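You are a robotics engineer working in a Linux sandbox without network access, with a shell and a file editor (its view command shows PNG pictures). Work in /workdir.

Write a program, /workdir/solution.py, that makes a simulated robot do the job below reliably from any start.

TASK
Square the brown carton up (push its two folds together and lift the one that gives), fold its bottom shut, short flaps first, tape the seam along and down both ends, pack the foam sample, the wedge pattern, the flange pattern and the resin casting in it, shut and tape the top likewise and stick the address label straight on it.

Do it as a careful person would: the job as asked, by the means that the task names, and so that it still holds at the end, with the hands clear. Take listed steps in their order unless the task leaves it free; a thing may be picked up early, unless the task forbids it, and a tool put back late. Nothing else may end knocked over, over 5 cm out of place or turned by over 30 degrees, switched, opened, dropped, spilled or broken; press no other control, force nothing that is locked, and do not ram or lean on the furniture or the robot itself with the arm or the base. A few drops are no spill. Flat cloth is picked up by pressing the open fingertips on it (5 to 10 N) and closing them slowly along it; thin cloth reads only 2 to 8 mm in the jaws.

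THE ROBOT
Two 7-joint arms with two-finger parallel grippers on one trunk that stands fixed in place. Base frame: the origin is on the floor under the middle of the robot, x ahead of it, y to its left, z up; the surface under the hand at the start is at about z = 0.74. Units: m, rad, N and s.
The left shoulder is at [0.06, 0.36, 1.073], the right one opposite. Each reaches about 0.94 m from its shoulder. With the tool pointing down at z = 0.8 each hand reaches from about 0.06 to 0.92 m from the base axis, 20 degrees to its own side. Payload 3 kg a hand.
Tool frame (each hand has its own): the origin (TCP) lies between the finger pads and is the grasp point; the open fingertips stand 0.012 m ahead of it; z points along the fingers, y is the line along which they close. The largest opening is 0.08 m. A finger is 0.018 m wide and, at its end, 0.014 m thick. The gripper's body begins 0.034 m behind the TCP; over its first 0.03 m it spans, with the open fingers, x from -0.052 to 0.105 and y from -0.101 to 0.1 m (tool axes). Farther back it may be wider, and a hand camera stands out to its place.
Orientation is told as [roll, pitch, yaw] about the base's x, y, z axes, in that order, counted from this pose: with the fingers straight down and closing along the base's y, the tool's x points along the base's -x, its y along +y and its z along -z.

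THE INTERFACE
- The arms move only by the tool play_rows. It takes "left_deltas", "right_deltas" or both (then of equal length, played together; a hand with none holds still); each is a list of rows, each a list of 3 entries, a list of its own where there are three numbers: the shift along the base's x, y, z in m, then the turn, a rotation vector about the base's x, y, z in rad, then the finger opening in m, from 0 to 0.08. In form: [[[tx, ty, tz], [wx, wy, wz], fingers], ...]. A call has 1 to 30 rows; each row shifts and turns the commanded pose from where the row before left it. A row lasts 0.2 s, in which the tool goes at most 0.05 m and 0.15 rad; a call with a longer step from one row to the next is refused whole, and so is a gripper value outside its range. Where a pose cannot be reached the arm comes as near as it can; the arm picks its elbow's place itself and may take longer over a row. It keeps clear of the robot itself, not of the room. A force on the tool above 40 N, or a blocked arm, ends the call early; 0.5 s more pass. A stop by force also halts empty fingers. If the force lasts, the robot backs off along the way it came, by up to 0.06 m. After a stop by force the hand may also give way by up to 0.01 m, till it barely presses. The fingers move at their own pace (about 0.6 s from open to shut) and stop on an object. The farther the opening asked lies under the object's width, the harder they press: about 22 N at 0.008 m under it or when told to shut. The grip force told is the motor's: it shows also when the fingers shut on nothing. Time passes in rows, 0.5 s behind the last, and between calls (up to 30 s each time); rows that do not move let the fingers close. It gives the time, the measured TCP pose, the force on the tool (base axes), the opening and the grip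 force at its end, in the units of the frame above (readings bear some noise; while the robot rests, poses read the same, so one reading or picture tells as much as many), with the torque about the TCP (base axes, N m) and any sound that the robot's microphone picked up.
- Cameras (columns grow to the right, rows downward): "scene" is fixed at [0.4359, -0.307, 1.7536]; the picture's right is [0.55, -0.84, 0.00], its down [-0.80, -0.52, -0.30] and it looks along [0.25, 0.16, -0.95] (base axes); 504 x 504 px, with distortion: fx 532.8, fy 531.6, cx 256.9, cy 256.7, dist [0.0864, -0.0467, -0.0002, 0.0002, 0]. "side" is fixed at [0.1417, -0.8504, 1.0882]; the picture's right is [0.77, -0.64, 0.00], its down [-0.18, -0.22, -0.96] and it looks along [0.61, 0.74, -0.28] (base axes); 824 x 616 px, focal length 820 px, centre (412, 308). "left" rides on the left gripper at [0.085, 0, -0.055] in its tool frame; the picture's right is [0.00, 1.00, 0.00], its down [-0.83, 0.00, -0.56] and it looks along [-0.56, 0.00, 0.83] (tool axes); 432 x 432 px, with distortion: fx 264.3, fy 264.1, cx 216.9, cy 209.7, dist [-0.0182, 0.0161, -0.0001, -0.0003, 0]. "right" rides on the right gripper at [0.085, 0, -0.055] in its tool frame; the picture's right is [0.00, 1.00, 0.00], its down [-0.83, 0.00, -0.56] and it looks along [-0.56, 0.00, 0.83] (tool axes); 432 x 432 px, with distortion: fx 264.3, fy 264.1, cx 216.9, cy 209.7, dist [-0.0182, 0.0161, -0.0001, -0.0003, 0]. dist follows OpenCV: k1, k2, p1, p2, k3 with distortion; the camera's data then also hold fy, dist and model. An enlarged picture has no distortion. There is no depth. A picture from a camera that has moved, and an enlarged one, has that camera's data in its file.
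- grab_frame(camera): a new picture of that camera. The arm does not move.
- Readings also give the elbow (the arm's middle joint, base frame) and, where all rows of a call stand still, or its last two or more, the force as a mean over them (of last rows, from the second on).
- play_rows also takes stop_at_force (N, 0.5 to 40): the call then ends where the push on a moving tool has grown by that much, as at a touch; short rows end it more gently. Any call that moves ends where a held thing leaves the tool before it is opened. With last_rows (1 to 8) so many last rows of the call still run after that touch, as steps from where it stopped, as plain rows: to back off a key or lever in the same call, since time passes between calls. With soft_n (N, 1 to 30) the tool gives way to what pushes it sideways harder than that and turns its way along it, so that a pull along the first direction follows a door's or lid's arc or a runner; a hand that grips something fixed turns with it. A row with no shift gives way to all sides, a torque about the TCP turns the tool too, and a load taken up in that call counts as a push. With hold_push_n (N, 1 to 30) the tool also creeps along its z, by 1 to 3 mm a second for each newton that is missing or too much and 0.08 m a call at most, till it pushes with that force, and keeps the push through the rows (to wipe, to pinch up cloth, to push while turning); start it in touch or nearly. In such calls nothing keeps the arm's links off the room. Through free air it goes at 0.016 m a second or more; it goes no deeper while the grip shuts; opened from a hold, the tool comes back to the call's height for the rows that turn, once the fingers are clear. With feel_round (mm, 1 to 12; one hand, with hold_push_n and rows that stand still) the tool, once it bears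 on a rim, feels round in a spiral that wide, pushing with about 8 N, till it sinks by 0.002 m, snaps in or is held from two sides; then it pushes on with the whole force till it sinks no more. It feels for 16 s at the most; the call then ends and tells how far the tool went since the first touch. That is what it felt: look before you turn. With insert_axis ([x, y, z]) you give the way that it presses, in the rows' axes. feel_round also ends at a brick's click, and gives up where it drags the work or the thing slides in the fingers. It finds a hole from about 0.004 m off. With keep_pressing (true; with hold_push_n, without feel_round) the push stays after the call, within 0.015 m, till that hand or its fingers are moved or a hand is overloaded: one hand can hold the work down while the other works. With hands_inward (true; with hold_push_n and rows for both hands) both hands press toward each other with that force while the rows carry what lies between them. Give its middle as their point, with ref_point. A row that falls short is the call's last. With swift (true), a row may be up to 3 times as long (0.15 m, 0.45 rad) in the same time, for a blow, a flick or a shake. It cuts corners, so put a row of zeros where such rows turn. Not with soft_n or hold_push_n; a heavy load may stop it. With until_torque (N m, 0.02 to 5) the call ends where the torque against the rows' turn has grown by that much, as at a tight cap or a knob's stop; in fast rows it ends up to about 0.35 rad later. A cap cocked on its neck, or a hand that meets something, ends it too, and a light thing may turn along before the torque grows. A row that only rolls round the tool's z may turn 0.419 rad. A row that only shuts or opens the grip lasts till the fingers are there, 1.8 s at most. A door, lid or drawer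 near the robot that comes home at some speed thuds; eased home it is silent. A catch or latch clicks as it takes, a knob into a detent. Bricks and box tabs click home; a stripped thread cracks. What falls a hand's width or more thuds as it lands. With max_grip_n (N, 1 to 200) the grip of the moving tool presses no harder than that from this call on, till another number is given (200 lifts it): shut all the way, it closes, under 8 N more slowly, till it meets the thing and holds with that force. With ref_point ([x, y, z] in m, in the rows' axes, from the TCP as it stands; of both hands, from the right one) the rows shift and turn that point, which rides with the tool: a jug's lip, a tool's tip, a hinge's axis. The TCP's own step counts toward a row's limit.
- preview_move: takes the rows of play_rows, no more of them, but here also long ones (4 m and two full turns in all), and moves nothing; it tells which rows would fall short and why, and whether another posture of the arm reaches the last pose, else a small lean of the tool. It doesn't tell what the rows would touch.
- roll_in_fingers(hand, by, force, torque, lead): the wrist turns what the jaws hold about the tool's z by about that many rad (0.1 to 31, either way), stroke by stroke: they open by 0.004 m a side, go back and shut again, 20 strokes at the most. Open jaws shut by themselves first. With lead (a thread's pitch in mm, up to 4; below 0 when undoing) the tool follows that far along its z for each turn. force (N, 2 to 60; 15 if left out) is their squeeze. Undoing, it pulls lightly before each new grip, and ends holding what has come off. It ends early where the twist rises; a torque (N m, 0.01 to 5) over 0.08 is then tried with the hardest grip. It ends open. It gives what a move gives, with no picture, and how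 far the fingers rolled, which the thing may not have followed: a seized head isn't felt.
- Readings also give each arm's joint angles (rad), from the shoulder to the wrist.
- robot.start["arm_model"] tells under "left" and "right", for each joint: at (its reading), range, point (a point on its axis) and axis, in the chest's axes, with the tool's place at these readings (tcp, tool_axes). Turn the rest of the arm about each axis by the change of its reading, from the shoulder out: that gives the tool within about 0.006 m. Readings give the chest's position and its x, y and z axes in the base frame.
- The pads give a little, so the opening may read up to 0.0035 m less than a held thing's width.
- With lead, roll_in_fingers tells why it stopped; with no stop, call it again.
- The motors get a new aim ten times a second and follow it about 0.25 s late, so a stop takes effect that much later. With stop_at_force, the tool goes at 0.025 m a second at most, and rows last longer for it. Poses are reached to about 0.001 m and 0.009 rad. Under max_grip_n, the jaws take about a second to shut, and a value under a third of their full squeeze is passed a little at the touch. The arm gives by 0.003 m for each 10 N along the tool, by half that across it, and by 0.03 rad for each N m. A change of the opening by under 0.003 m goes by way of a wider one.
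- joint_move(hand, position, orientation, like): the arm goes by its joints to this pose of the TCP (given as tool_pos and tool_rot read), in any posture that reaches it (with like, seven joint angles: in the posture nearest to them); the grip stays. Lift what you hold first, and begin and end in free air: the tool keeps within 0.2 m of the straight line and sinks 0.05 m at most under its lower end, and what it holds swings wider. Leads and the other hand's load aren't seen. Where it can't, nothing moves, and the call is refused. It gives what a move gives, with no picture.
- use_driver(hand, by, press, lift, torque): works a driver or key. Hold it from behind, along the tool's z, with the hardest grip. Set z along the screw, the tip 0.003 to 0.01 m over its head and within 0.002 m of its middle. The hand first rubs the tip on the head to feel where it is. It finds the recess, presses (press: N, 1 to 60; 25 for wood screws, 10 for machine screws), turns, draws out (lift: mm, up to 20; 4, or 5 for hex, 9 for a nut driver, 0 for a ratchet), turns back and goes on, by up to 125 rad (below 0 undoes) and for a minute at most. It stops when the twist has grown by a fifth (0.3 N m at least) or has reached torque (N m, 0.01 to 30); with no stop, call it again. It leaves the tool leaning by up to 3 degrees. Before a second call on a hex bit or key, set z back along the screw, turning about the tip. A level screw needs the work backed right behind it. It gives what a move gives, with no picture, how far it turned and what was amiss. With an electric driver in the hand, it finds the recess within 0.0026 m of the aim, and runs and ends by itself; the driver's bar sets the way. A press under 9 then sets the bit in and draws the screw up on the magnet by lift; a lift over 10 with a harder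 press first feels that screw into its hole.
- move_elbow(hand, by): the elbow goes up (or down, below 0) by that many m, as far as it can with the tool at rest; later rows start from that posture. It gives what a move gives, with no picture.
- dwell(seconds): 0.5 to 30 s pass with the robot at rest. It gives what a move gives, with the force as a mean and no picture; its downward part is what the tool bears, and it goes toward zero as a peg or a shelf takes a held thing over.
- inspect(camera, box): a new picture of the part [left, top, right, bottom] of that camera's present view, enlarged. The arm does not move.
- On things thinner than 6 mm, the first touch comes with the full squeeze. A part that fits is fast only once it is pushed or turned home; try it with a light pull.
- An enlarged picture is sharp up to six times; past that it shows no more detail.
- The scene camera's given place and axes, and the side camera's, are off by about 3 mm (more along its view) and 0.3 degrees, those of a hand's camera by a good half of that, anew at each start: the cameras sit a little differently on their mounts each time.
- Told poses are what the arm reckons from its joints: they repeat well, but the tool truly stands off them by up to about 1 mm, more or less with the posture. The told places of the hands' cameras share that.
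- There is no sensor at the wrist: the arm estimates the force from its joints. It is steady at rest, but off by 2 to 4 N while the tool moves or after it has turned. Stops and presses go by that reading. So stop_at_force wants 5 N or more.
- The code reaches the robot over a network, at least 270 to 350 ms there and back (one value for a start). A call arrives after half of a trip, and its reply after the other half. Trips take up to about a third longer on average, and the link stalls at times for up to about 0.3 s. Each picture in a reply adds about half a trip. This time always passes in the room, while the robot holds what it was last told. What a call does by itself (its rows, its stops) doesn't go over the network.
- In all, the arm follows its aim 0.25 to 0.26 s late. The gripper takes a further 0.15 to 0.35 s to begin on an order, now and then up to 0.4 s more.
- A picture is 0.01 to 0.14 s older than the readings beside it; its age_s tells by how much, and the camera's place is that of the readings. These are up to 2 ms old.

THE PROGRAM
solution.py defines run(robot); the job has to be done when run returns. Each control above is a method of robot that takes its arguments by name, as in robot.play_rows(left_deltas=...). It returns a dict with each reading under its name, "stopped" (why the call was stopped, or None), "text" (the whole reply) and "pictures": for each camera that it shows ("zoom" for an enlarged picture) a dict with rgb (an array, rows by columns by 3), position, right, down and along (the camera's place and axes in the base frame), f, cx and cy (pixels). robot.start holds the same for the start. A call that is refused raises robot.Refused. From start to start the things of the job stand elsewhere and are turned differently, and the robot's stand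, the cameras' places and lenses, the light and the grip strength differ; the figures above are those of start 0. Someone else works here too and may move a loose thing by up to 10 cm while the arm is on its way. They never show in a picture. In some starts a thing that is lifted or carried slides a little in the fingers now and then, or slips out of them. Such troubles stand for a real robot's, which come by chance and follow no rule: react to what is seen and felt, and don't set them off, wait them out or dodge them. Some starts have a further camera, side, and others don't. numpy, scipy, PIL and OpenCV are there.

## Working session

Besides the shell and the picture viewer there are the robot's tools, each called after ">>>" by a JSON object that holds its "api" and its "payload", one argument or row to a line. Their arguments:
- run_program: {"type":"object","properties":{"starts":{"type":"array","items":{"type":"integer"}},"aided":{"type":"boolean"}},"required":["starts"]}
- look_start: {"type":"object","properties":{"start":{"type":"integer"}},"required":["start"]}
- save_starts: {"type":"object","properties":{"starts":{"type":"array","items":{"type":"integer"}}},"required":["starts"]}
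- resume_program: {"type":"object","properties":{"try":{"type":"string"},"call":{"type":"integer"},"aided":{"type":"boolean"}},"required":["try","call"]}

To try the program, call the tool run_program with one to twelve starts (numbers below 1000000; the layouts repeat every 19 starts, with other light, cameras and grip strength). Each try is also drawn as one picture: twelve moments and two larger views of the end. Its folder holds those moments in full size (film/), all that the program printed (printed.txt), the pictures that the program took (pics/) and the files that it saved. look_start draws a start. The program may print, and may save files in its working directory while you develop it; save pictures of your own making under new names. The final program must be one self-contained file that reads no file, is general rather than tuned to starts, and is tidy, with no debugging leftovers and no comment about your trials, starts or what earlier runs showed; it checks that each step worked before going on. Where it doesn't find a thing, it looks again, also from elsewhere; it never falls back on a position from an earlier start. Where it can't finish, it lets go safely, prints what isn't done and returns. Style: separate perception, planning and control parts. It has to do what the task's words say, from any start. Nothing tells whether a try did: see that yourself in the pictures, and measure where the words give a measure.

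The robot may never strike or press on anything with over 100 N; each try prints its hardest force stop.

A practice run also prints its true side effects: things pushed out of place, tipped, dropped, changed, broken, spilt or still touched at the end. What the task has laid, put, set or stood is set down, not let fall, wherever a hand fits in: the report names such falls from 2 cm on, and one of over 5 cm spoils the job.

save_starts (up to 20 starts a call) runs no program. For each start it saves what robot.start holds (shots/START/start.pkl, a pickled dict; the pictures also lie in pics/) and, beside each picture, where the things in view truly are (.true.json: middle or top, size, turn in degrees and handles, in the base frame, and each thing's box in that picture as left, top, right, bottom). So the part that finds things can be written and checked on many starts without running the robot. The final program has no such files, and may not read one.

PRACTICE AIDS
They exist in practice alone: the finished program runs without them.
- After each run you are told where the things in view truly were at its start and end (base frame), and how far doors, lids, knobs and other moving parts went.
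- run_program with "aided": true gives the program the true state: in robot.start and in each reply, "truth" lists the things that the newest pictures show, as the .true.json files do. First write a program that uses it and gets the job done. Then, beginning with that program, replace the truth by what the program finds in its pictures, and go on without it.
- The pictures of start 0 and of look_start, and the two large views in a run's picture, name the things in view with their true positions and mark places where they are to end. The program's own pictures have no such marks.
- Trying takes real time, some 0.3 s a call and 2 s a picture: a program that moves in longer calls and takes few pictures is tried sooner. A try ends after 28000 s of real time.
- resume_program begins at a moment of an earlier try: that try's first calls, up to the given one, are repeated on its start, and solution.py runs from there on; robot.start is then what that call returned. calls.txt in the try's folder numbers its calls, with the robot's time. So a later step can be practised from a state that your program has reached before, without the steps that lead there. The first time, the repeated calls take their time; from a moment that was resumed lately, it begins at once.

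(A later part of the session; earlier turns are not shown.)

>>> {"api": "run_program", "payload": {
  "starts": [9,14,18,13,7,8,2,5,3],
  "aided": true
}}

```text
start 9: the program ran to its end; ended at 143 s after 53 calls; force stops 0; side effects: none; picture: runs/048_start9/film.png
truly, at the start (base frame, m): brown carton middle [0.62, -0.256, 0.742], turned -110.0 degrees; foam sample middle [0.598, 0.046, 0.755], turned -85.0 degrees; brown carton inside top [0.58, -0.242, 0.823], turned -110.0 degrees; wedge pattern middle [0.682, 0.179, 0.753], turned 58.0 degrees; flange pattern middle [0.506, 0.059, 0.755], turned 170.0 degrees; resin casting middle [0.402, 0.1, 0.757], turned 73.0 degrees; address label middle [0.705, 0.04, 0.815], turned -90.0 degrees; label feeder middle [0.731, 0.04, 0.777], turned -90.0 degrees; brown carton front bottom flap middle [0.536, -0.226, 0.742], turned to 0.0 degrees (shut 90.0, open 0.0); brown carton left bottom flap middle [0.55, -0.199, 0.748], turned to 0.0 degrees (shut 90.0, open 0.0); brown carton back bottom flap middle [0.482, -0.376, 0.751], turned to 0.0 degrees (shut 90.0, open 0.0); brown carton right bottom flap middle [0.476, -0.406, 0.745], turned to -0.0 degrees (shut 90.0, open 0.0); brown carton left wall middle [0.63, -0.228, 0.748], turned to 2.0 degrees (shut 90.0, open 0.0); brown carton back wall middle [0.566, -0.406, 0.751], turned to 178.0 degrees (shut 90.0, open 0.0); brown carton left top flap middle [0.71, -0.256, 0.748], turned to 0.0 degrees (shut 90.0, open 0.0); brown carton front top flap middle [0.704, -0.286, 0.742], turned to 0.0 degrees (shut 90.0, open 0.0)
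truly, at the end (base frame, m): brown carton middle [0.532, -0.24, 0.742], turned -91.0 degrees; foam sample middle [0.453, 0.22, 0.755], turned -135.0 degrees; brown carton inside top [0.49, -0.239, 0.823], turned -91.0 degrees; wedge pattern middle [0.675, 0.201, 0.753], turned 45.0 degrees; flange pattern middle [0.512, 0.139, 0.755], turned -148.0 degrees; resin casting middle [0.402, 0.1, 0.757], turned 73.0 degrees; address label middle [0.705, 0.04, 0.815], turned -90.0 degrees; brown carton back bottom flap middle [0.441, -0.305, 0.89], turned to 0.0 degrees (shut 90.0, open 0.0); brown carton back wall middle [0.53, -0.308, 0.89], turned to 115.1 degrees (shut 90.0, open 0.0); brown carton right bottom flap middle [0.443, -0.383, 0.815], turned to 0.0 degrees (shut 90.0, open 0.0); brown carton left bottom flap middle [0.449, -0.16, 0.817], turned to 0.0 degrees (shut 90.0, open 0.0); brown carton right wall middle [0.528, -0.385, 0.815], turned to 64.9 degrees (shut 90.0, open 0.0); brown carton back top flap middle [0.619, -0.31, 0.89], turned to 0.0 degrees (shut 90.0, open 0.0); brown carton left wall middle [0.534, -0.162, 0.817], turned to 64.9 degrees (shut 90.0, open 0.0); brown carton right top flap middle [0.613, -0.387, 0.815], turned to -0.0 degrees (shut 90.0, open 0.0); brown carton left top flap middle [0.619, -0.164, 0.817], turned to 0.0 degrees (shut 90.0, open 0.0)
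truly, parts that move: brown carton front bottom flap turns from 90 (shut) to 0 (open) degrees: 0 at the start, 0 to 0.1 on the way, 0.1 at the end; brown carton left bottom flap turns from 90 (shut) to 0 (open) degrees: 0 at the start, 0 to 0 on the way, 0 at the end; brown carton back bottom flap turns from 90 (shut) to 0 (open) degrees: 0 at the start, 0 to 0 on the way, 0 at the end; brown carton right bottom flap turns from 90 (shut) to 0 (open) degrees: -0 at the start, -0 to -0 on the way, 0 at the end; brown carton left wall turns from 90 (shut) to 0 (open) degrees: 2 at the start, 2 to 91.3 on the way, 64.9 at the end; brown carton back wall turns from 90 (shut) to 0 (open) degrees: 178 at the start, 88.7 to 178 on the way, 115.1 at the end; brown carton left top flap turns from 90 (shut) to 0 (open) degrees: 0 at the start, 0 to 0 on the way, 0 at the end; brown carton front top flap turns from 90 (shut) to 0 (open) degrees: 0 at the start, 0 to 0.1 on the way, 0.1 at the end

start 14: the program ran to its end; ended at 137 s after 49 calls; force stops 0; side effects: none; picture: runs/048_start14/film.png
truly, at the start (base frame, m): brown carton middle [0.7, -0.22, 0.742], turned -90.0 degrees; foam sample middle [0.7, 0.036, 0.755], turned -180.0 degrees; brown carton inside top [0.658, -0.22, 0.823], turned -90.0 degrees; wedge pattern middle [0.571, -0.074, 0.753], turned -175.0 degrees; flange pattern middle [0.815, -0.07, 0.755], turned -59.0 degrees; resin casting middle [0.661, 0.17, 0.757], turned 141.0 degrees; address label middle [0.855, 0.04, 0.815], turned -90.0 degrees; brown carton back bottom flap middle [0.611, -0.38, 0.751], turned to 0.0 degrees (shut 90.0, open 0.0); brown carton right bottom flap middle [0.615, -0.41, 0.745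], turned to -0.0 degrees (shut 90.0, open 0.0); brown carton back wall middle [0.7, -0.38, 0.751], turned to 178.0 degrees (shut 90.0, open 0.0); brown carton front bottom flap middle [0.611, -0.22, 0.742], turned to 0.0 degrees (shut 90.0, open 0.0); brown carton left bottom flap middle [0.615, -0.19, 0.748], turned to 0.0 degrees (shut 90.0, open 0.0); brown carton right wall middle [0.7, -0.41, 0.745], turned to 2.0 degrees (shut 90.0, open 0.0); brown carton left wall middle [0.7, -0.19, 0.748], turned to 2.0 degrees (shut 90.0, open 0.0); brown carton back top flap middle [0.789, -0.38, 0.751], turned to 0.0 degrees (shut 90.0, open 0.0); brown carton right top flap middle [0.785, -0.41, 0.745], turned to -0.0 degrees (shut 90.0, open 0.0)
truly, at the end (base frame, m): brown carton middle [0.616, -0.237, 0.742], turned -91.0 degrees; foam sample middle [0.782, 0.2, 0.755], turned 180.0 degrees; brown carton inside top [0.574, -0.236, 0.823], turned -91.0 degrees; wedge pattern middle [0.562, 0.22, 0.753], turned -135.0 degrees; flange pattern middle [0.58, 0.099, 0.755], turned -60.0 degrees; resin casting middle [0.661, 0.17, 0.757], turned 141.0 degrees; address label middle [0.855, 0.04, 0.815], turned -90.0 degrees; brown carton back bottom flap middle [0.526, -0.303, 0.891], turned to 0.0 degrees (shut 90.0, open 0.0); brown carton back wall middle [0.615, -0.304, 0.891], turned to 114.8 degrees (shut 90.0, open 0.0); brown carton right bottom flap middle [0.529, -0.381, 0.815], turned to -0.0 degrees (shut 90.0, open 0.0); brown carton left bottom flap middle [0.532, -0.158, 0.817], turned to 0.4 degrees (shut 90.0, open 0.0); brown carton right wall middle [0.614, -0.382, 0.816], turned to 65.2 degrees (shut 90.0, open 0.0); brown carton back top flap middle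 [0.704, -0.305, 0.891], turned to 0.4 degrees (shut 90.0, open 0.0); brown carton left wall middle [0.617, -0.159, 0.817], turned to 65.2 degrees (shut 90.0, open 0.0); brown carton right top flap middle [0.699, -0.383, 0.815], turned to -0.0 degrees (shut 90.0, open 0.0); brown carton left top flap middle [0.702, -0.16, 0.817], turned to 0.0 degrees (shut 90.0, open 0.0)
truly, parts that move: brown carton back bottom flap turns from 90 (shut) to 0 (open) degrees: 0 at the start, 0 to 0 on the way, 0 at the end; brown carton right bottom flap turns from 90 (shut) to 0 (open) degrees: -0 at the start, -0 to -0 on the way, -0 at the end; brown carton back wall turns from 90 (shut) to 0 (open) degrees: 178 at the start, 89.3 to 178 on the way, 114.8 at the end; brown carton front bottom flap turns from 90 (shut) to 0 (open) degrees: 0 at the start, 0 to 0 on the way, -0 at the end; brown carton left bottom flap turns from 90 (shut) to 0 (open) degrees: 0 at the start, 0 to 0.4 on the way, 0.4 at the end; brown carton right wall turns from 90 (shut) to 0 (open) degrees: 2 at the start, 2 to 90.7 on the way, 65.2 at the end; brown carton left wall turns from 90 (shut) to 0 (open) degrees: 2 at the start, 2 to 90.7 on the way, 65.2 at the end; brown carton back top flap turns from 90 (shut) to 0 (open) degrees: 0 at the start, 0 to 0.4 on the way, 0.4 at the end

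start 18: the program ran to its end; ended at 89 s after 34 calls; force stops 0; side effects: none; picture: runs/048_start18/film.png
truly, at the start (base frame, m): brown carton middle [0.723, -0.175, 0.742], turned -87.0 degrees; foam sample middle [0.493, 0.202, 0.755], turned -91.0 degrees; brown carton inside top [0.681, -0.178, 0.823], turned -87.0 degrees; wedge pattern middle [0.601, 0.227, 0.753], turned 100.0 degrees; flange pattern middle [0.715, 0.042, 0.755], turned -83.0 degrees; resin casting middle [0.721, 0.294, 0.757], turned -107.0 degrees; address label middle [0.805, 0.14, 0.815], turned -90.0 degrees; brown carton left bottom flap middle [0.637, -0.15, 0.748], turned to 0.0 degrees (shut 90.0, open 0.0); brown carton front bottom flap middle [0.634, -0.181, 0.742], turned to 0.0 degrees (shut 90.0, open 0.0); brown carton back bottom flap middle [0.644, -0.34, 0.751], turned to 0.0 degrees (shut 90.0, open 0.0); brown carton right bottom flap middle [0.65, -0.37, 0.745], turned to -0.0 degrees (shut 90.0, open 0.0); brown carton left wall middle [0.721, -0.145, 0.748], turned to 2.0 degrees (shut 90.0, open 0.0); brown carton back wall middle [0.733, -0.335, 0.751], turned to 178.0 degrees (shut 90.0, open 0.0); label feeder middle [0.831, 0.14, 0.777], turned -90.0 degrees
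truly, at the end (base frame, m): brown carton middle [0.563, -0.208, 0.742], turned -98.0 degrees; foam sample middle [0.493, 0.202, 0.755], turned -91.0 degrees; brown carton inside top [0.521, -0.202, 0.823], turned -98.0 degrees; wedge pattern middle [0.601, 0.227, 0.753], turned 100.0 degrees; flange pattern middle [0.673, 0.1, 0.755], turned 10.0 degrees; resin casting middle [0.721, 0.294, 0.757], turned -107.0 degrees; address label middle [0.805, 0.14, 0.815], turned -90.0 degrees; brown carton back bottom flap middle [0.465, -0.263, 0.89], turned to 0.0 degrees (shut 90.0, open 0.0); brown carton back wall middle [0.553, -0.276, 0.89], turned to 115.5 degrees (shut 90.0, open 0.0); brown carton right bottom flap middle [0.457, -0.34, 0.815], turned to 0.0 degrees (shut 90.0, open 0.0); brown carton left bottom flap middle [0.49, -0.119, 0.817], turned to 0.0 degrees (shut 90.0, open 0.0); brown carton right wall middle [0.541, -0.353, 0.815], turned to 64.5 degrees (shut 90.0, open 0.0); brown carton back top flap middle [0.641, -0.289, 0.89], turned to 0.0 degrees (shut 90.0, open 0.0); brown carton left wall middle [0.574, -0.132, 0.817], turned to 64.5 degrees (shut 90.0, open 0.0); brown carton right top flap middle [0.625, -0.365, 0.815], turned to -0.0 degrees (shut 90.0, open 0.0); brown carton left top flap middle [0.658, -0.144, 0.817], turned to 0.0 degrees (shut 90.0, open 0.0)
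truly, parts that move: brown carton left bottom flap turns from 90 (shut) to 0 (open) degrees: 0 at the start, 0 to 0 on the way, 0 at the end; brown carton front bottom flap turns from 90 (shut) to 0 (open) degrees: 0 at the start, 0 to 0.1 on the way, 0.1 at the end; brown carton back bottom flap turns from 90 (shut) to 0 (open) degrees: 0 at the start, 0 to 0 on the way, 0 at the end; brown carton right bottom flap turns from 90 (shut) to 0 (open) degrees: -0 at the start, -0 to -0 on the way, 0 at the end; brown carton left wall turns from 90 (shut) to 0 (open) degrees: 2 at the start, 2 to 90.6 on the way, 64.5 at the end; brown carton back wall turns from 90 (shut) to 0 (open) degrees: 178 at the start, 89.4 to 178 on the way, 115.5 at the end; brown carton right wall turns from 90 (shut) to 0 (open) degrees: 2 at the start, 2 to 90.6 on the way, 64.5 at the end; brown carton left top flap turns from 90 (shut) to 0 (open) degrees: 0 at the start, 0 to 0 on the way, 0 at the end

start 13: the program ran to its end; ended at 41 s after 14 calls; force stops 0; side effects: parcel label is still touched; picture: runs/048_start13/film.png
truly, at the start (base frame, m): brown carton middle [0.688, -0.291, 0.742], turned -70.0 degrees; foam sample middle [0.554, -0.09, 0.755], turned 134.0 degrees; brown carton inside top [0.648, -0.305, 0.823], turned -70.0 degrees; wedge pattern middle [0.642, 0.123, 0.753], turned -179.0 degrees; flange pattern middle [0.468, 0.024, 0.755], turned -71.0 degrees; resin casting middle [0.572, 0.027, 0.757], turned 155.0 degrees; address label middle [0.763, -0.005, 0.815], turned -127.0 degrees; brown carton front bottom flap middle [0.604, -0.321, 0.742], turned to 0.0 degrees (shut 90.0, open 0.0); brown carton back bottom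 flap middle [0.659, -0.471, 0.751], turned to 0.0 degrees (shut 90.0, open 0.0); brown carton left bottom flap middle [0.598, -0.291, 0.748], turned to 0.0 degrees (shut 90.0, open 0.0); brown carton right bottom flap middle [0.673, -0.498, 0.745], turned to -0.0 degrees (shut 90.0, open 0.0); brown carton back wall middle [0.742, -0.441, 0.751], turned to 178.0 degrees (shut 90.0, open 0.0); brown carton left wall middle [0.678, -0.262, 0.748], turned to 2.0 degrees (shut 90.0, open 0.0); brown carton right wall middle [0.753, -0.47, 0.745], turned to 2.0 degrees (shut 90.0, open 0.0); brown carton left top flap middle [0.758, -0.234, 0.748], turned to 0.0 degrees (shut 90.0, open 0.0); brown carton front top flap middle [0.772, -0.261, 0.742], turned to 0.0 degrees (shut 90.0, open 0.0)
truly, at the end (base frame, m): brown carton middle [0.688, -0.291, 0.742], turned -70.0 degrees; foam sample middle [0.554, -0.09, 0.755], turned 134.0 degrees; brown carton inside top [0.648, -0.305, 0.823], turned -70.0 degrees; wedge pattern middle [0.642, 0.123, 0.753], turned -179.0 degrees; flange pattern middle [0.468, 0.024, 0.755], turned -71.0 degrees; resin casting middle [0.572, 0.027, 0.757], turned 155.0 degrees; address label middle [0.446, 0.12, 1.113], turned 0.0 degrees; brown carton back bottom flap middle [0.659, -0.471, 0.751], turned to 0.0 degrees (shut 90.0, open 0.0); brown carton back wall middle [0.742, -0.441, 0.751], turned to 178.0 degrees (shut 90.0, open 0.0); brown carton right bottom flap middle [0.673, -0.498, 0.745], turned to -0.0 degrees (shut 90.0, open 0.0); brown carton right wall middle [0.753, -0.47, 0.745], turned to 2.0 degrees (shut 90.0, open 0.0); brown carton front bottom flap middle [0.604, -0.321, 0.742], turned to 0.0 degrees (shut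 90.0, open 0.0); brown carton back top flap middle [0.826, -0.411, 0.751], turned to 0.0 degrees (shut 90.0, open 0.0); brown carton left bottom flap middle [0.598, -0.291, 0.748], turned to 0.0 degrees (shut 90.0, open 0.0)
truly, parts that move: brown carton front bottom flap turns from 90 (shut) to 0 (open) degrees: 0 at the start, 0 to 0 on the way, 0 at the end; brown carton back bottom flap turns from 90 (shut) to 0 (open) degrees: 0 at the start, 0 to 0 on the way, 0 at the end; brown carton left bottom flap turns from 90 (shut) to 0 (open) degrees: 0 at the start, 0 to 0 on the way, 0 at the end; brown carton right bottom flap turns from 90 (shut) to 0 (open) degrees: -0 at the start, -0 to -0 on the way, -0 at the end; brown carton back wall turns from 90 (shut) to 0 (open) degrees: 178 at the start, 178 to 178 on the way, 178 at the end; brown carton left wall turns from 90 (shut) to 0 (open) degrees: 2 at the start, 2 to 2 on the way, 2 at the end; brown carton right wall turns from 90 (shut) to 0 (open) degrees: 2 at the start, 2 to 2 on the way, 2 at the end; brown carton left top flap turns from 90 (shut) to 0 (open) degrees: 0 at the start, 0 to 0 on the way, 0 at the end

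start 7: the program ran to its end; ended at 33 s after 13 calls; force stops 0; side effects: parcel label is still touched; picture: runs/048_start7/film.png
truly, at the start (base frame, m): brown carton middle [0.697, -0.18, 0.742], turned -89.0 degrees; foam sample middle [0.58, 0.17, 0.755], turned -175.0 degrees; brown carton inside top [0.655, -0.18, 0.823], turned -89.0 degrees; wedge pattern middle [0.756, 0.189, 0.753], turned -46.0 degrees; flange pattern middle [0.609, -0.014, 0.755], turned -12.0 degrees; resin casting middle [0.638, 0.085, 0.757], turned 122.0 degrees; address label middle [0.832, 0.046, 0.815], turned -108.0 degrees; brown carton front bottom flap middle [0.609, -0.181, 0.742], turned to 0.0 degrees (shut 90.0, open 0.0); brown carton back bottom flap middle [0.61, -0.341, 0.751], turned to 0.0 degrees (shut 90.0, open 0.0); brown carton left bottom flap middle [0.612, -0.151, 0.748], turned to 0.0 degrees (shut 90.0, open 0.0); brown carton right bottom flap middle [0.614, -0.371, 0.745], turned to -0.0 degrees (shut 90.0, open 0.0); brown carton back wall middle [0.699, -0.34, 0.751], turned to 178.0 degrees (shut 90.0, open 0.0); brown carton left wall middle [0.697, -0.15, 0.748], turned to 2.0 degrees (shut 90.0, open 0.0); label feeder middle [0.856, 0.038, 0.777], turned -108.0 degrees; brown carton left top flap middle [0.782, -0.149, 0.748], turned to 0.0 degrees (shut 90.0, open 0.0); brown carton front top flap middle [0.786, -0.179, 0.742], turned to 0.0 degrees (shut 90.0, open 0.0)
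truly, at the end (base frame, m): brown carton middle [0.697, -0.18, 0.742], turned -89.0 degrees; foam sample middle [0.58, 0.17, 0.755], turned -175.0 degrees; brown carton inside top [0.655, -0.18, 0.823], turned -89.0 degrees; wedge pattern middle [0.756, 0.189, 0.753], turned -46.0 degrees; flange pattern middle [0.609, -0.014, 0.755], turned -12.0 degrees; resin casting middle [0.635, 0.082, 0.757], turned 121.0 degrees; address label middle [0.446, 0.119, 1.109], turned 0.0 degrees; brown carton back wall middle [0.699, -0.34, 0.751], turned to 178.0 degrees (shut 90.0, open 0.0); brown carton back bottom flap middle [0.61, -0.341, 0.751], turned to 0.0 degrees (shut 90.0, open 0.0); brown carton right bottom flap middle [0.614, -0.371, 0.745], turned to -0.0 degrees (shut 90.0, open 0.0); brown carton back top flap middle [0.788, -0.339, 0.751], turned to 0.0 degrees (shut 90.0, open 0.0); red tape gun middle [0.729, -0.633, 0.769], turned 21.0 degrees
truly, parts that move: brown carton front bottom flap turns from 90 (shut) to 0 (open) degrees: 0 at the start, 0 to 0 on the way, 0 at the end; brown carton back bottom flap turns from 90 (shut) to 0 (open) degrees: 0 at the start, 0 to 0 on the way, 0 at the end; brown carton left bottom flap turns from 90 (shut) to 0 (open) degrees: 0 at the start, 0 to 0 on the way, 0 at the end; brown carton right bottom flap turns from 90 (shut) to 0 (open) degrees: -0 at the start, -0 to -0 on the way, -0 at the end; brown carton back wall turns from 90 (shut) to 0 (open) degrees: 178 at the start, 178 to 178 on the way, 178 at the end; brown carton left wall turns from 90 (shut) to 0 (open) degrees: 2 at the start, 2 to 2 on the way, 2 at the end; brown carton left top flap turns from 90 (shut) to 0 (open) degrees: 0 at the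 start, 0 to 0 on the way, 0 at the end; brown carton front top flap turns from 90 (shut) to 0 (open) degrees: 0 at the start, 0 to 0 on the way, 0 at the end

start 8: the program ran to its end; ended at 34 s after 13 calls; force stops 0; side effects: parcel label is still touched; picture: runs/048_start8/film.png
truly, at the start (base frame, m): brown carton middle [0.735, -0.179, 0.742], turned -102.0 degrees; foam sample middle [0.744, 0.281, 0.755], turned 26.0 degrees; brown carton inside top [0.694, -0.169, 0.823], turned -102.0 degrees; wedge pattern middle [0.736, -0.001, 0.753], turned 145.0 degrees; flange pattern middle [0.635, 0.093, 0.755], turned 73.0 degrees; resin casting middle [0.738, 0.11, 0.757], turned -134.0 degrees; address label middle [0.894, 0.089, 0.815], turned -112.0 degrees; brown carton back bottom flap middle [0.614, -0.315, 0.751], turned to 0.0 degrees (shut 90.0, open 0.0); brown carton right bottom flap middle [0.611, -0.346, 0.745], turned to -0.0 degrees (shut 90.0, open 0.0); brown carton back wall middle [0.701, -0.335, 0.751], turned to 178.0 degrees (shut 90.0, open 0.0); brown carton right wall middle [0.694, -0.364, 0.745], turned to 2.0 degrees (shut 90.0, open 0.0); brown carton front bottom flap middle [0.648, -0.159, 0.742], turned to 0.0 degrees (shut 90.0, open 0.0); brown carton left bottom flap middle [0.659, -0.131, 0.748], turned to 0.0 degrees (shut 90.0, open 0.0); brown carton back top flap middle [0.787, -0.354, 0.751], turned to 0.0 degrees (shut 90.0, open 0.0); brown carton left wall middle [0.742, -0.149, 0.748], turned to 2.0 degrees (shut 90.0, open 0.0); brown carton right top flap middle [0.777, -0.382, 0.745], turned to -0.0 degrees (shut 90.0, open 0.0)
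truly, at the end (base frame, m): brown carton middle [0.735, -0.179, 0.742], turned -102.0 degrees; foam sample middle [0.744, 0.281, 0.755], turned 26.0 degrees; brown carton inside top [0.694, -0.169, 0.823], turned -102.0 degrees; wedge pattern middle [0.736, -0.001, 0.753], turned 145.0 degrees; flange pattern middle [0.635, 0.093, 0.755], turned 73.0 degrees; resin casting middle [0.748, 0.096, 0.757], turned -157.0 degrees; address label middle [0.446, 0.12, 1.112], turned 0.0 degrees; brown carton right wall middle [0.694, -0.364, 0.745], turned to 2.0 degrees (shut 90.0, open 0.0); brown carton back wall middle [0.701, -0.335, 0.751], turned to 178.0 degrees (shut 90.0, open 0.0); brown carton right bottom flap middle [0.611, -0.346, 0.745], turned to -0.0 degrees (shut 90.0, open 0.0); brown carton back bottom flap middle [0.614, -0.315, 0.751], turned to 0.0 degrees (shut 90.0, open 0.0); brown carton right top flap middle [0.777, -0.382, 0.745], turned to -0.0 degrees (shut 90.0, open 0.0); brown carton back top flap middle [0.787, -0.354, 0.751], turned to 0.0 degrees (shut 90.0, open 0.0)
truly, parts that move: brown carton back bottom flap turns from 90 (shut) to 0 (open) degrees: 0 at the start, 0 to 0 on the way, 0 at the end; brown carton right bottom flap turns from 90 (shut) to 0 (open) degrees: -0 at the start, -0 to -0 on the way, -0 at the end; brown carton back wall turns from 90 (shut) to 0 (open) degrees: 178 at the start, 178 to 178 on the way, 178 at the end; brown carton right wall turns from 90 (shut) to 0 (open) degrees: 2 at the start, 2 to 2 on the way, 2 at the end; brown carton front bottom flap turns from 90 (shut) to 0 (open) degrees: 0 at the start, 0 to 0 on the way, 0 at the end; brown carton left bottom flap turns from 90 (shut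) to 0 (open) degrees: 0 at the start, 0 to 0 on the way, 0 at the end; brown carton back top flap turns from 90 (shut) to 0 (open) degrees: 0 at the start, 0 to 0 on the way, 0 at the end; brown carton left wall turns from 90 (shut) to 0 (open) degrees: 2 at the start, 2 to 2 on the way, 2 at the end

start 2: the program ran to its end; ended at 102 s after 31 calls; force stops 0; side effects: none; picture: runs/048_start2/film.png
truly, at the start (base frame, m): brown carton middle [0.575, -0.267, 0.742], turned -74.0 degrees; foam sample middle [0.578, -0.088, 0.755], turned 130.0 degrees; brown carton inside top [0.534, -0.279, 0.823], turned -74.0 degrees; wedge pattern middle [0.528, 0.148, 0.753], turned -8.0 degrees; flange pattern middle [0.616, 0.056, 0.755], turned 151.0 degrees; resin casting middle [0.466, -0.011, 0.757], turned 108.0 degrees; address label middle [0.729, -0.019, 0.815], turned -61.0 degrees; brown carton left bottom flap middle [0.485, -0.261, 0.748], turned to 0.0 degrees (shut 90.0, open 0.0); brown carton front bottom flap middle [0.489, -0.291, 0.742], turned to 0.0 degrees (shut 90.0, open 0.0); brown carton left wall middle [0.566, -0.238, 0.748], turned to 2.0 degrees (shut 90.0, open 0.0); brown carton back bottom flap middle [0.532, -0.445, 0.751], turned to 0.0 degrees (shut 90.0, open 0.0); brown carton back wall middle [0.618, -0.421, 0.751], turned to 178.0 degrees (shut 90.0, open 0.0); brown carton right bottom flap middle [0.544, -0.473, 0.745], turned to -0.0 degrees (shut 90.0, open 0.0); brown carton left top flap middle [0.648, -0.215, 0.748], turned to 0.0 degrees (shut 90.0, open 0.0); brown carton right wall middle [0.626, -0.45, 0.745], turned to 2.0 degrees (shut 90.0, open 0.0); brown carton front top flap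 middle [0.66, -0.243, 0.742], turned to 0.0 degrees (shut 90.0, open 0.0)
truly, at the end (base frame, m): brown carton middle [0.562, -0.259, 0.742], turned -72.0 degrees; foam sample middle [0.578, -0.088, 0.755], turned 130.0 degrees; brown carton inside top [0.522, -0.272, 0.823], turned -72.0 degrees; wedge pattern middle [0.528, 0.148, 0.753], turned -8.0 degrees; flange pattern middle [0.616, 0.056, 0.755], turned 151.0 degrees; resin casting middle [0.466, -0.011, 0.757], turned 108.0 degrees; address label middle [0.729, -0.019, 0.815], turned -61.0 degrees; red tape gun middle [0.65, -0.649, 0.769], turned 60.0 degrees; brown carton right bottom flap middle [0.542, -0.466, 0.745], turned to 0.0 degrees (shut 90.0, open 0.0); brown carton right wall middle [0.622, -0.439, 0.745], turned to 2.0 degrees (shut 90.0, open 0.0); brown carton back bottom flap middle [0.529, -0.438, 0.751], turned to 0.0 degrees (shut 90.0, open 0.0); brown carton back wall middle [0.613, -0.41, 0.751], turned to 178.0 degrees (shut 90.0, open 0.0); brown carton right top flap middle [0.703, -0.412, 0.745], turned to -0.0 degrees (shut 90.0, open 0.0); brown carton back top flap middle [0.697, -0.382, 0.751], turned to 0.4 degrees (shut 90.0, open 0.0); label feeder middle [0.751, -0.006, 0.777], turned -61.0 degrees
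truly, parts that move: brown carton left bottom flap turns from 90 (shut) to 0 (open) degrees: 0 at the start, 0 to 0 on the way, 0 at the end; brown carton front bottom flap turns from 90 (shut) to 0 (open) degrees: 0 at the start, 0 to 0 on the way, 0 at the end; brown carton left wall turns from 90 (shut) to 0 (open) degrees: 2 at the start, 2 to 2 on the way, 2 at the end; brown carton back bottom flap turns from 90 (shut) to 0 (open) degrees: 0 at the start, 0 to 0 on the way, 0 at the end; brown carton back wall turns from 90 (shut) to 0 (open) degrees: 178 at the start, 178 to 178 on the way, 178 at the end; brown carton right bottom flap turns from 90 (shut) to 0 (open) degrees: -0 at the start, -0 to -0 on the way, 0 at the end; brown carton left top flap turns from 90 (shut) to 0 (open) degrees: 0 at the start, 0 to 0 on the way, 0 at the end; brown carton right wall turns from 90 (shut) to 0 (open) degrees: 2 at the start, 2 to 2 on the way, 2 at the end

start 5: the program ran to its end; ended at 104 s after 31 calls; force stops 0; side effects: none; picture: runs/048_start5/film.png
truly, at the start (base frame, m): brown carton middle [0.485, -0.348, 0.742], turned -88.0 degrees; foam sample middle [0.446, -0.087, 0.755], turned 122.0 degrees; brown carton inside top [0.443, -0.35, 0.823], turned -88.0 degrees; wedge pattern middle [0.425, 0.083, 0.753], turned 77.0 degrees; flange pattern middle [0.553, 0.13, 0.755], turned -100.0 degrees; resin casting middle [0.587, -0.048, 0.757], turned 71.0 degrees; address label middle [0.675, 0.038, 0.815], turned -87.0 degrees; brown carton left wall middle [0.484, -0.318, 0.748], turned to 2.0 degrees (shut 90.0, open 0.0); brown carton left top flap middle [0.569, -0.315, 0.748], turned to 0.0 degrees (shut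 90.0, open 0.0); brown carton front top flap middle [0.574, -0.345, 0.742], turned to 0.0 degrees (shut 90.0, open 0.0); brown carton back wall middle [0.491, -0.508, 0.751], turned to 178.0 degrees (shut 90.0, open 0.0); brown carton left bottom flap middle [0.399, -0.321, 0.748], turned to 0.0 degrees (shut 90.0, open 0.0); brown carton front bottom flap middle [0.397, -0.352, 0.742], turned to 0.0 degrees (shut 90.0, open 0.0); brown carton back top flap middle [0.58, -0.505, 0.751], turned to 0.0 degrees (shut 90.0, open 0.0); brown carton back bottom flap middle [0.403, -0.511, 0.751], turned to 0.0 degrees (shut 90.0, open 0.0); brown carton right wall middle [0.493, -0.538, 0.745], turned to 2.0 degrees (shut 90.0, open 0.0)
truly, at the end (base frame, m): brown carton middle [0.474, -0.35, 0.746], turned -95.0 degrees; foam sample middle [0.446, -0.087, 0.755], turned 122.0 degrees; brown carton inside top [0.432, -0.348, 0.827], turned -95.0 degrees; wedge pattern middle [0.425, 0.083, 0.753], turned 77.0 degrees; flange pattern middle [0.553, 0.13, 0.755], turned -100.0 degrees; resin casting middle [0.587, -0.048, 0.757], turned 71.0 degrees; address label middle [0.675, 0.038, 0.815], turned -87.0 degrees; red tape gun middle [0.549, -0.651, 0.774], turned 59.0 degrees; brown carton right top flap middle [0.54, -0.547, 0.742], turned to 0.0 degrees (shut 90.0, open 0.0); brown carton right wall middle [0.456, -0.539, 0.742], turned to 2.0 degrees (shut 90.0, open 0.0); brown carton back top flap middle [0.547, -0.517, 0.749], turned to 0.4 degrees (shut 90.0, open 0.0); brown carton back wall middle [0.459, -0.509, 0.749], turned to 178.0 degrees (shut 90.0, open 0.0); brown carton right bottom flap middle [0.371, -0.531, 0.742], turned to 0.0 degrees (shut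 90.0, open 0.0); brown carton back bottom flap middle [0.37, -0.501, 0.75], turned to 0.0 degrees (shut 90.0, open 0.0); label feeder middle [0.701, 0.039, 0.777], turned -87.0 degrees; brown carton front top flap middle [0.562, -0.358, 0.746], turned to 0.0 degrees (shut 90.0, open 0.0)
truly, parts that move: brown carton left wall turns from 90 (shut) to 0 (open) degrees: 2 at the start, 2 to 2 on the way, 2 at the end; brown carton left top flap turns from 90 (shut) to 0 (open) degrees: 0 at the start, 0 to 0 on the way, 0 at the end; brown carton front top flap turns from 90 (shut) to 0 (open) degrees: 0 at the start, 0 to 0 on the way, 0 at the end; brown carton back wall turns from 90 (shut) to 0 (open) degrees: 178 at the start, 178 to 178 on the way, 178 at the end; brown carton left bottom flap turns from 90 (shut) to 0 (open) degrees: 0 at the start, 0 to 0 on the way, 0 at the end; brown carton front bottom flap turns from 90 (shut) to 0 (open) degrees: 0 at the start, 0 to 0 on the way, 0 at the end; brown carton back top flap turns from 90 (shut) to 0 (open) degrees: 0 at the start, 0 to 0.4 on the way, 0.4 at the end; brown carton back bottom flap turns from 90 (shut) to 0 (open) degrees: 0 at the start, 0 to 0 on the way, 0 at the end

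start 3: the program ran to its end; ended at 184 s after 85 calls; force stops 0; side effects: none; picture: runs/048_start3/film.png
truly, at the start (base frame, m): brown carton middle [0.65, -0.22, 0.742], turned -90.0 degrees; foam sample middle [0.761, -0.072, 0.755], turned -11.0 degrees; brown carton inside top [0.608, -0.22, 0.823], turned -90.0 degrees; wedge pattern middle [0.612, 0.115, 0.753], turned -134.0 degrees; flange pattern middle [0.59, -0.012, 0.755], turned 66.0 degrees; resin casting middle [0.489, 0.086, 0.757], turned 122.0 degrees; address label middle [0.805, 0.04, 0.815], turned -90.0 degrees; brown carton back bottom flap middle [0.561, -0.38, 0.751], turned to 0.0 degrees (shut 90.0, open 0.0); brown carton right bottom flap middle [0.565, -0.41, 0.745], turned to -0.0 degrees (shut 90.0, open 0.0); brown carton back wall middle [0.65, -0.38, 0.751], turned to 178.0 degrees (shut 90.0, open 0.0); brown carton right wall middle [0.65, -0.41, 0.745], turned to 2.0 degrees (shut 90.0, open 0.0); brown carton front bottom flap middle [0.561, -0.22, 0.742], turned to 0.0 degrees (shut 90.0, open 0.0); brown carton left bottom flap middle [0.565, -0.19, 0.748], turned to 0.0 degrees (shut 90.0, open 0.0); brown carton back top flap middle [0.739, -0.38, 0.751], turned to 0.0 degrees (shut 90.0, open 0.0); brown carton right top flap middle [0.735, -0.41, 0.745], turned to -0.0 degrees (shut 90.0, open 0.0); brown carton left wall middle [0.65, -0.19, 0.748], turned to 2.0 degrees (shut 90.0, open 0.0)
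truly, at the end (base frame, m): brown carton middle [0.65, -0.22, 0.742], turned -90.0 degrees; foam sample middle [0.761, -0.072, 0.755], turned -11.0 degrees; brown carton inside top [0.608, -0.22, 0.823], turned -90.0 degrees; wedge pattern middle [0.612, 0.115, 0.753], turned -134.0 degrees; flange pattern middle [0.59, -0.012, 0.755], turned 66.0 degrees; resin casting middle [0.489, 0.086, 0.757], turned 122.0 degrees; address label middle [0.805, 0.04, 0.815], turned -90.0 degrees; brown carton back wall middle [0.65, -0.38, 0.751], turned to 178.0 degrees (shut 90.0, open 0.0); brown carton right wall middle [0.65, -0.41, 0.745], turned to 2.0 degrees (shut 90.0, open 0.0); brown carton back top flap middle [0.739, -0.38, 0.751], turned to 0.0 degrees (shut 90.0, open 0.0); brown carton right top flap middle [0.735, -0.41, 0.745], turned to -0.0 degrees (shut 90.0, open 0.0); brown carton back bottom flap middle [0.561, -0.38, 0.751], turned to 0.0 degrees (shut 90.0, open 0.0); brown carton right bottom flap middle [0.565, -0.41, 0.745], turned to -0.0 degrees (shut 90.0, open 0.0); label feeder middle [0.831, 0.04, 0.777], turned -90.0 degrees
truly, parts that move: brown carton back bottom flap turns from 90 (shut) to 0 (open) degrees: 0 at the start, 0 to 0 on the way, 0 at the end; brown carton right bottom flap turns from 90 (shut) to 0 (open) degrees: -0 at the start, -0 to -0 on the way, -0 at the end; brown carton back wall turns from 90 (shut) to 0 (open) degrees: 178 at the start, 178 to 178 on the way, 178 at the end; brown carton right wall turns from 90 (shut) to 0 (open) degrees: 2 at the start, 2 to 2 on the way, 2 at the end; brown carton front bottom flap turns from 90 (shut) to 0 (open) degrees: 0 at the start, 0 to 0 on the way, 0 at the end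; brown carton left bottom flap turns from 90 (shut) to 0 (open) degrees: 0 at the start, 0 to 0 on the way, 0 at the end; brown carton back top flap turns from 90 (shut) to 0 (open) degrees: 0 at the start, 0 to 0 on the way, 0 at the end; brown carton right top flap turns from 90 (shut) to 0 (open) degrees: -0 at the start, -0 to -0 on the way, -0 at the end
```

```bash
cd /workdir; for s in 2 5 3; do echo "== $s"; grep -E "GUN|TROUBLE|STOP|SHORT|thud|CRASH" runs/048_start$s/log.txt | cut -c1-130 | head -24; done; for s in 13 7 8; do echo "== $s"; grep -E "PREVIEW|JM|take_label" runs/048_start$s/log.txt | cut -c1-210; done; grep -E "PULL|TROUBLE|STOP st" runs/048_start{9,14,18}/log.txt | grep -v changed | cut -c1-200
```

```text
== 2
[6 5] FIND_GUN 563,-682,19.1 d-0.8,1.4,0.1 side 1 1.87 cpu2.1
[8 16] FIND_GUN 564,-682,19.0 d-0.5,1.1,-0.0 side 1 1.93 cpu0.2
[8 16] PLAN_GUN_FLIP 610,-747,60.0 cpu1.4
[10 28] GUN [0.666, -0.628, 0.827] 19.0 25 10
[12 32] GUN [0.731, -0.608, 0.883] 18.0 63 12
[15 40] GUN [0.771, -0.501, 0.903] 62.0 97 15
[17 45] GUN [0.724, -0.58, 0.887] 61.0 122 17
[19 49] GUN [0.685, -0.648, 0.825] 60.0 155 19
[21 54] GUN [0.672, -0.67, 0.767] 60.0 176 21
[23 60] FIND_GUN 610,-741,60.0 d-0.9,1.2,-0.0 side -1 1.36 cpu0.2
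[23 60] PLAN_GUN_FLIP 610,-747,60.0 cpu1.6
[31 102] FIND_GUN 619,-736,59.9 d-0.4,1.9,-0.1 side 1 1.99 cpu0.2
[31 102] GUN [0.65, -0.649, 0.769] 60.0 0 31
== 5
[6 6] FIND_GUN 535,-730,2.0 - side 1 1.81 cpu2.0
[8 17] FIND_GUN 535,-733,2.7 d1.4,-0.7,0.7 side 1 1.90 cpu0.2
[8 17] PLAN_GUN_FLIP 512,-747,60.0 cpu1.3
[10 28] GUN [0.648, -0.709, 0.827] 3.0 25 10
[12 32] GUN [0.716, -0.707, 0.884] 3.0 63 12
[15 41] GUN [0.674, -0.499, 0.905] 60.0 97 15
[17 45] GUN [0.621, -0.585, 0.883] 63.0 118 17
[19 49] GUN [0.586, -0.647, 0.826] 61.0 154 19
[21 56] GUN [0.575, -0.67, 0.768] 59.0 174 21
[23 62] FIND_GUN 513,-743,58.5 d0.7,-2.2,-0.5 side -1 1.44 cpu0.2
[23 62] PLAN_GUN_FLIP 512,-747,60.0 cpu1.2
[31 103] FIND_GUN 517,-741,59.3 d1.3,-0.7,0.3 side 1 1.75 cpu0.2
[31 103] GUN [0.549, -0.651, 0.774] 59.0 6 31
== 3
[6 6] FIND_GUN 607,-686,9.8 - side 1 1.88 cpu2.1
[8 16] FIND_GUN 608,-687,10.1 d2.7,2.0,0.1 side 1 1.90 cpu0.2
[8 16] PLAN_GUN_FLIP 627,-550,-30.0 cpu1.3
[10 27] GUN [0.716, -0.65, 0.828] 10.0 25 10
[12 30] GUN [0.782, -0.638, 0.885] 10.0 64 12
[13 34]    30  r876,-639,1045 F-1,1,-4 w22 q-0.4,1.1,-0.1,0.4,0.3,1.2,-0.6 SHORT right row 12: the arm is stretched; short by 0.00
[14 35]    20  r874,-639,1043 F-0,1,-4 w22 q-0.4,1.1,-0.0,0.5,0.3,1.2,-0.7 SHORT right row 1: the arm is stretched; short by 0.003
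[15 36]    20  r873,-640,1043 F1,1,-3 w22 q-0.4,1.1,-0.0,0.5,0.3,1.2,-0.7 SHORT right row 1: the arm is stretched; short by 0.003 
[16 38]    20  r873,-640,1042 F1,0,-3 w22 q-0.4,1.1,-0.0,0.5,0.3,1.2,-0.7 SHORT right row 1: the arm is stretched; short by 0.003 
[17 39]    20  r871,-640,1043 F-1,1,-4 w22 q-0.4,1.1,-0.0,0.4,0.3,1.2,-0.7 SHORT right row 1: the arm is stretched; short by 0.003
[18 40]    20  r871,-640,1042 F1,-0,-3 w22 q-0.4,1.1,-0.0,0.4,0.3,1.2,-0.7 SHORT right row 1: the arm is stretched; short by 0.003
[19 42]    20  r870,-639,1043 F0,1,-3 w22 q-0.4,1.1,0.0,0.5,0.2,1.2,-0.7 SHORT right row 1: the arm is stretched; short by 0.004 m
[20 43]    20  r869,-639,1042 F-1,0,-2 w22 q-0.4,1.1,0.0,0.5,0.2,1.2,-0.7 SHORT right row 1: the arm is stretched; short by 0.004 
[21 44]    20  r869,-639,1041 F-1,1,-2 w22 q-0.4,1.1,0.0,0.5,0.2,1.2,-0.7 SHORT right row 1: the arm is stretched; short by 0.004 
[22 44] GUN [0.873, -0.621, 0.908] 12.0 85 22
[23 45]    30  r868,-639,1042 F0,0,-3 w22 q-0.4,1.1,0.1,0.5,0.2,1.2,-0.7 SHORT right row 1: the arm is stretched; short by 0.003 m
[24 45] GUN [0.871, -0.621, 0.907] 13.0 85 24
[25 47]    29  r862,-637,1040 F1,1,-3 w22 q-0.4,1.1,0.1,0.5,0.2,1.3,-0.8 SHORT right row 1: the arm is stretched; short by 0.002 m
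[26 48]    29  r857,-636,1039 F1,-0,-1 w22 q-0.4,1.1,0.1,0.4,0.2,1.3,-0.8 SHORT right row 1: the arm is stretched; short by 0.001 
[27 49]    29  r846,-634,1035 F1,1,-3 w22 q-0.4,1.1,0.1,0.4,0.1,1.4,-0.9 SHORT right row 3: the arm is stretched; short by 0.003 m
[28 49] GUN [0.834, -0.622, 0.901] -52.0 90 28
[31 60] GUN [0.695, -0.607, 0.769] -29.0 180 31
[33 66] FIND_GUN 623,-545,-29.4 d1.1,1.8,-0.4 side -1 1.33 cpu0.2
[33 66] PLAN_GUN_FLIP 627,-550,-30.0 cpu1.2
== 13
[7 21]   take_label/face_label 19  l673,65,1060 F-2,-0,-0 w30 q-0.5,0.5,0.9,1.8,-2.2,-0.1,0.2
[8 21] PREVIEW every row is in reach
[9 23]   take_label/face_label 2  l672,65,979 F-2,-1,1 w30 q-0.6,0.7,1.0,1.9,-2.5,0.1,0.2
[11 29]   take_label 18  l722,24,831 F0,-2,22 w1 q-0.4,1.3,1.0,1.6,-2.8,0.2,0.1
[12 32]   take_label 12  l665,67,980 F-1,-2,0 w0 q-0.6,0.8,1.1,1.9,-2.5,0.1,0.1
[14 40] JM travel/reposture left 463,120,1168 [ 0.7 -0.1 -0.2  1.9  0.1  1.6  0.5] None
== 7
[7 18]   take_label/face_label 17  l721,80,1059 F-1,3,2 w30 q0.3,0.4,0.0,1.8,-2.0,-0.0,0.4
[8 18] PREVIEW every row is in reach
[9 19]   take_label/face_label 2  l722,80,979 F-1,2,3 w30 q0.1,0.5,0.3,1.7,-2.4,0.1,0.8
[11 25]   take_label 18  l779,65,828 F-5,3,17 w3 q0.1,1.0,0.4,1.4,-2.7,0.3,0.8
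[12 29]   take_label 12  l713,87,979 F-0,2,1 w0 q0.0,0.5,0.3,1.8,-2.5,0.1,0.8
== 8
[7 18]   take_label/face_label 17  l793,131,1059 F5,-4,-2 w30 q0.1,0.5,0.0,1.7,-1.1,-0.2,-0.6
[8 18] PREVIEW every row is in reach
[9 20]   take_label/face_label 2  l794,131,979 F4,-3,-1 w30 q0.5,0.7,-0.5,1.7,-0.9,-0.4,-0.6
[11 26]   take_label 18  l846,106,833 F4,-3,14 w1 q0.4,1.2,-0.4,1.3,-0.6,-0.5,-0.8
[12 30]   take_label 12  l779,135,980 F5,-3,-2 w0 q0.5,0.7,-0.4,1.8,-0.8,-0.5,-0.8
runs/048_start9/log.txt:[22 58] PLAN_PULL left603,45,781 523,45,781 cpu0.7
```

```bash
cd /workdir; sed -n '/^\[33 66\] PLAN/,$p' runs/048_start3/log.txt | grep -vE "SHORT" | cut -c1-200 | tail -32
```

```text
[57 117] PLAN_GUN_SHIFT 663,-652,2.7 cpu1.2
[58 129]   ready_gun 30  r679,-652,785 F-1,0,2 w22 q-0.1,0.9,-0.4,1.6,0.5,0.8,-0.9
[59 133]   ready_gun 11  r664,-652,934 F-2,2,1 w45 q0.0,0.6,-0.6,1.7,0.4,1.0,-0.7
[60 134]   ready_gun 1  r664,-652,934 F-1,0,1 w45 q0.0,0.6,-0.6,1.7,0.4,1.0,-0.7
[61 136]   ready_gun/see_gun/travel 2  r691,-650,969 F-0,2,2 w80 q0.0,0.6,-0.6,1.5,0.4,1.1,-0.7
[62 136] FIND_GUN 661,-650,2.6 d0.2,2.1,-0.4 side -1 1.39 cpu0.2
[62 136] PLAN_GUN_FLIP 627,-550,-30.0 cpu1.3
[63 146]   ready_gun 30  r672,-650,910 F-1,-1,-2 w22 q-0.1,0.5,-0.4,1.9,0.9,0.5,-1.2
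[66 155]   ready_gun/let_fingers_open 4  r886,-639,1033 F1,0,1 w60 q-0.3,1.2,-0.4,0.5,0.6,1.1,-0.5
[74 167]   ready_gun/let_fingers_open/back_off 4  r844,-625,1114 F1,0,0 w60 q-0.4,0.7,0.1,1.0,0.1,1.0,-0.4
[75 168]   ready_gun 1  r844,-625,1114 F1,-0,-0 w60 q-0.4,0.7,0.1,1.0,0.1,1.0,-0.4
[76 171]   ready_gun/see_gun/travel 7  r650,-563,969 F-0,-1,1 w80 q-0.3,0.3,-0.0,1.9,0.0,0.9,0.2
[77 171] FIND_GUN None - None cpu0.2
[78 174]   ready_gun/see_gun/travel 8  r518,-561,1187 F-1,1,1 w80 q-0.3,-0.0,-0.0,1.8,-0.1,1.7,-0.4
[79 174] FIND_GUN None - None cpu1.6
[80 179]   ready_gun/see_gun/look_over_table/travel 6  l464,120,1168 F-1,0,0 w80 q0.3,-0.1,0.2,1.9,0.1,1.6,0.5 r463,-440,1168 F-3,1,0 w80 q-0.2,-0.3,0.1,2.1,-0.0,1.6,-0.2
[83 182]   ready_gun/see_gun/look_over_table/travel 6  l661,121,1168 F-0,0,-0 w80 q0.3,0.5,0.1,1.0,0.0,1.9,0.4 r661,-440,1169 F-1,1,1 w80 q-0.2,0.4,0.1,1.3,-0.1,1.8,-0.1
[85 182] FIND_GUN None - None cpu4.0
[85 182] CRASH Traceback (most recent call last):
  File "solution.py", line 2648, in run
    main(job, number)
    ~~~~^^^^^^^^^^^^^
  File "solution.py", line 2676, in main
    job.ready_gun()
    ~~~~~~~~~~~~~^^
  File "solution.py", line 2142, in ready_gun
    found = self.see_gun(boxes)
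  File "solution.py", line 2135, in see_gun
    raise Trouble("can't see the tape gun")
<run_path>.Trouble: can't see the tape gun

[85 182] END fo -148,111,15 y79 t0 | we -335,-38,13 y-44 t0 | fl -208,-60,15 y156 t0 | re -306,-161,17 y-148 t0
```

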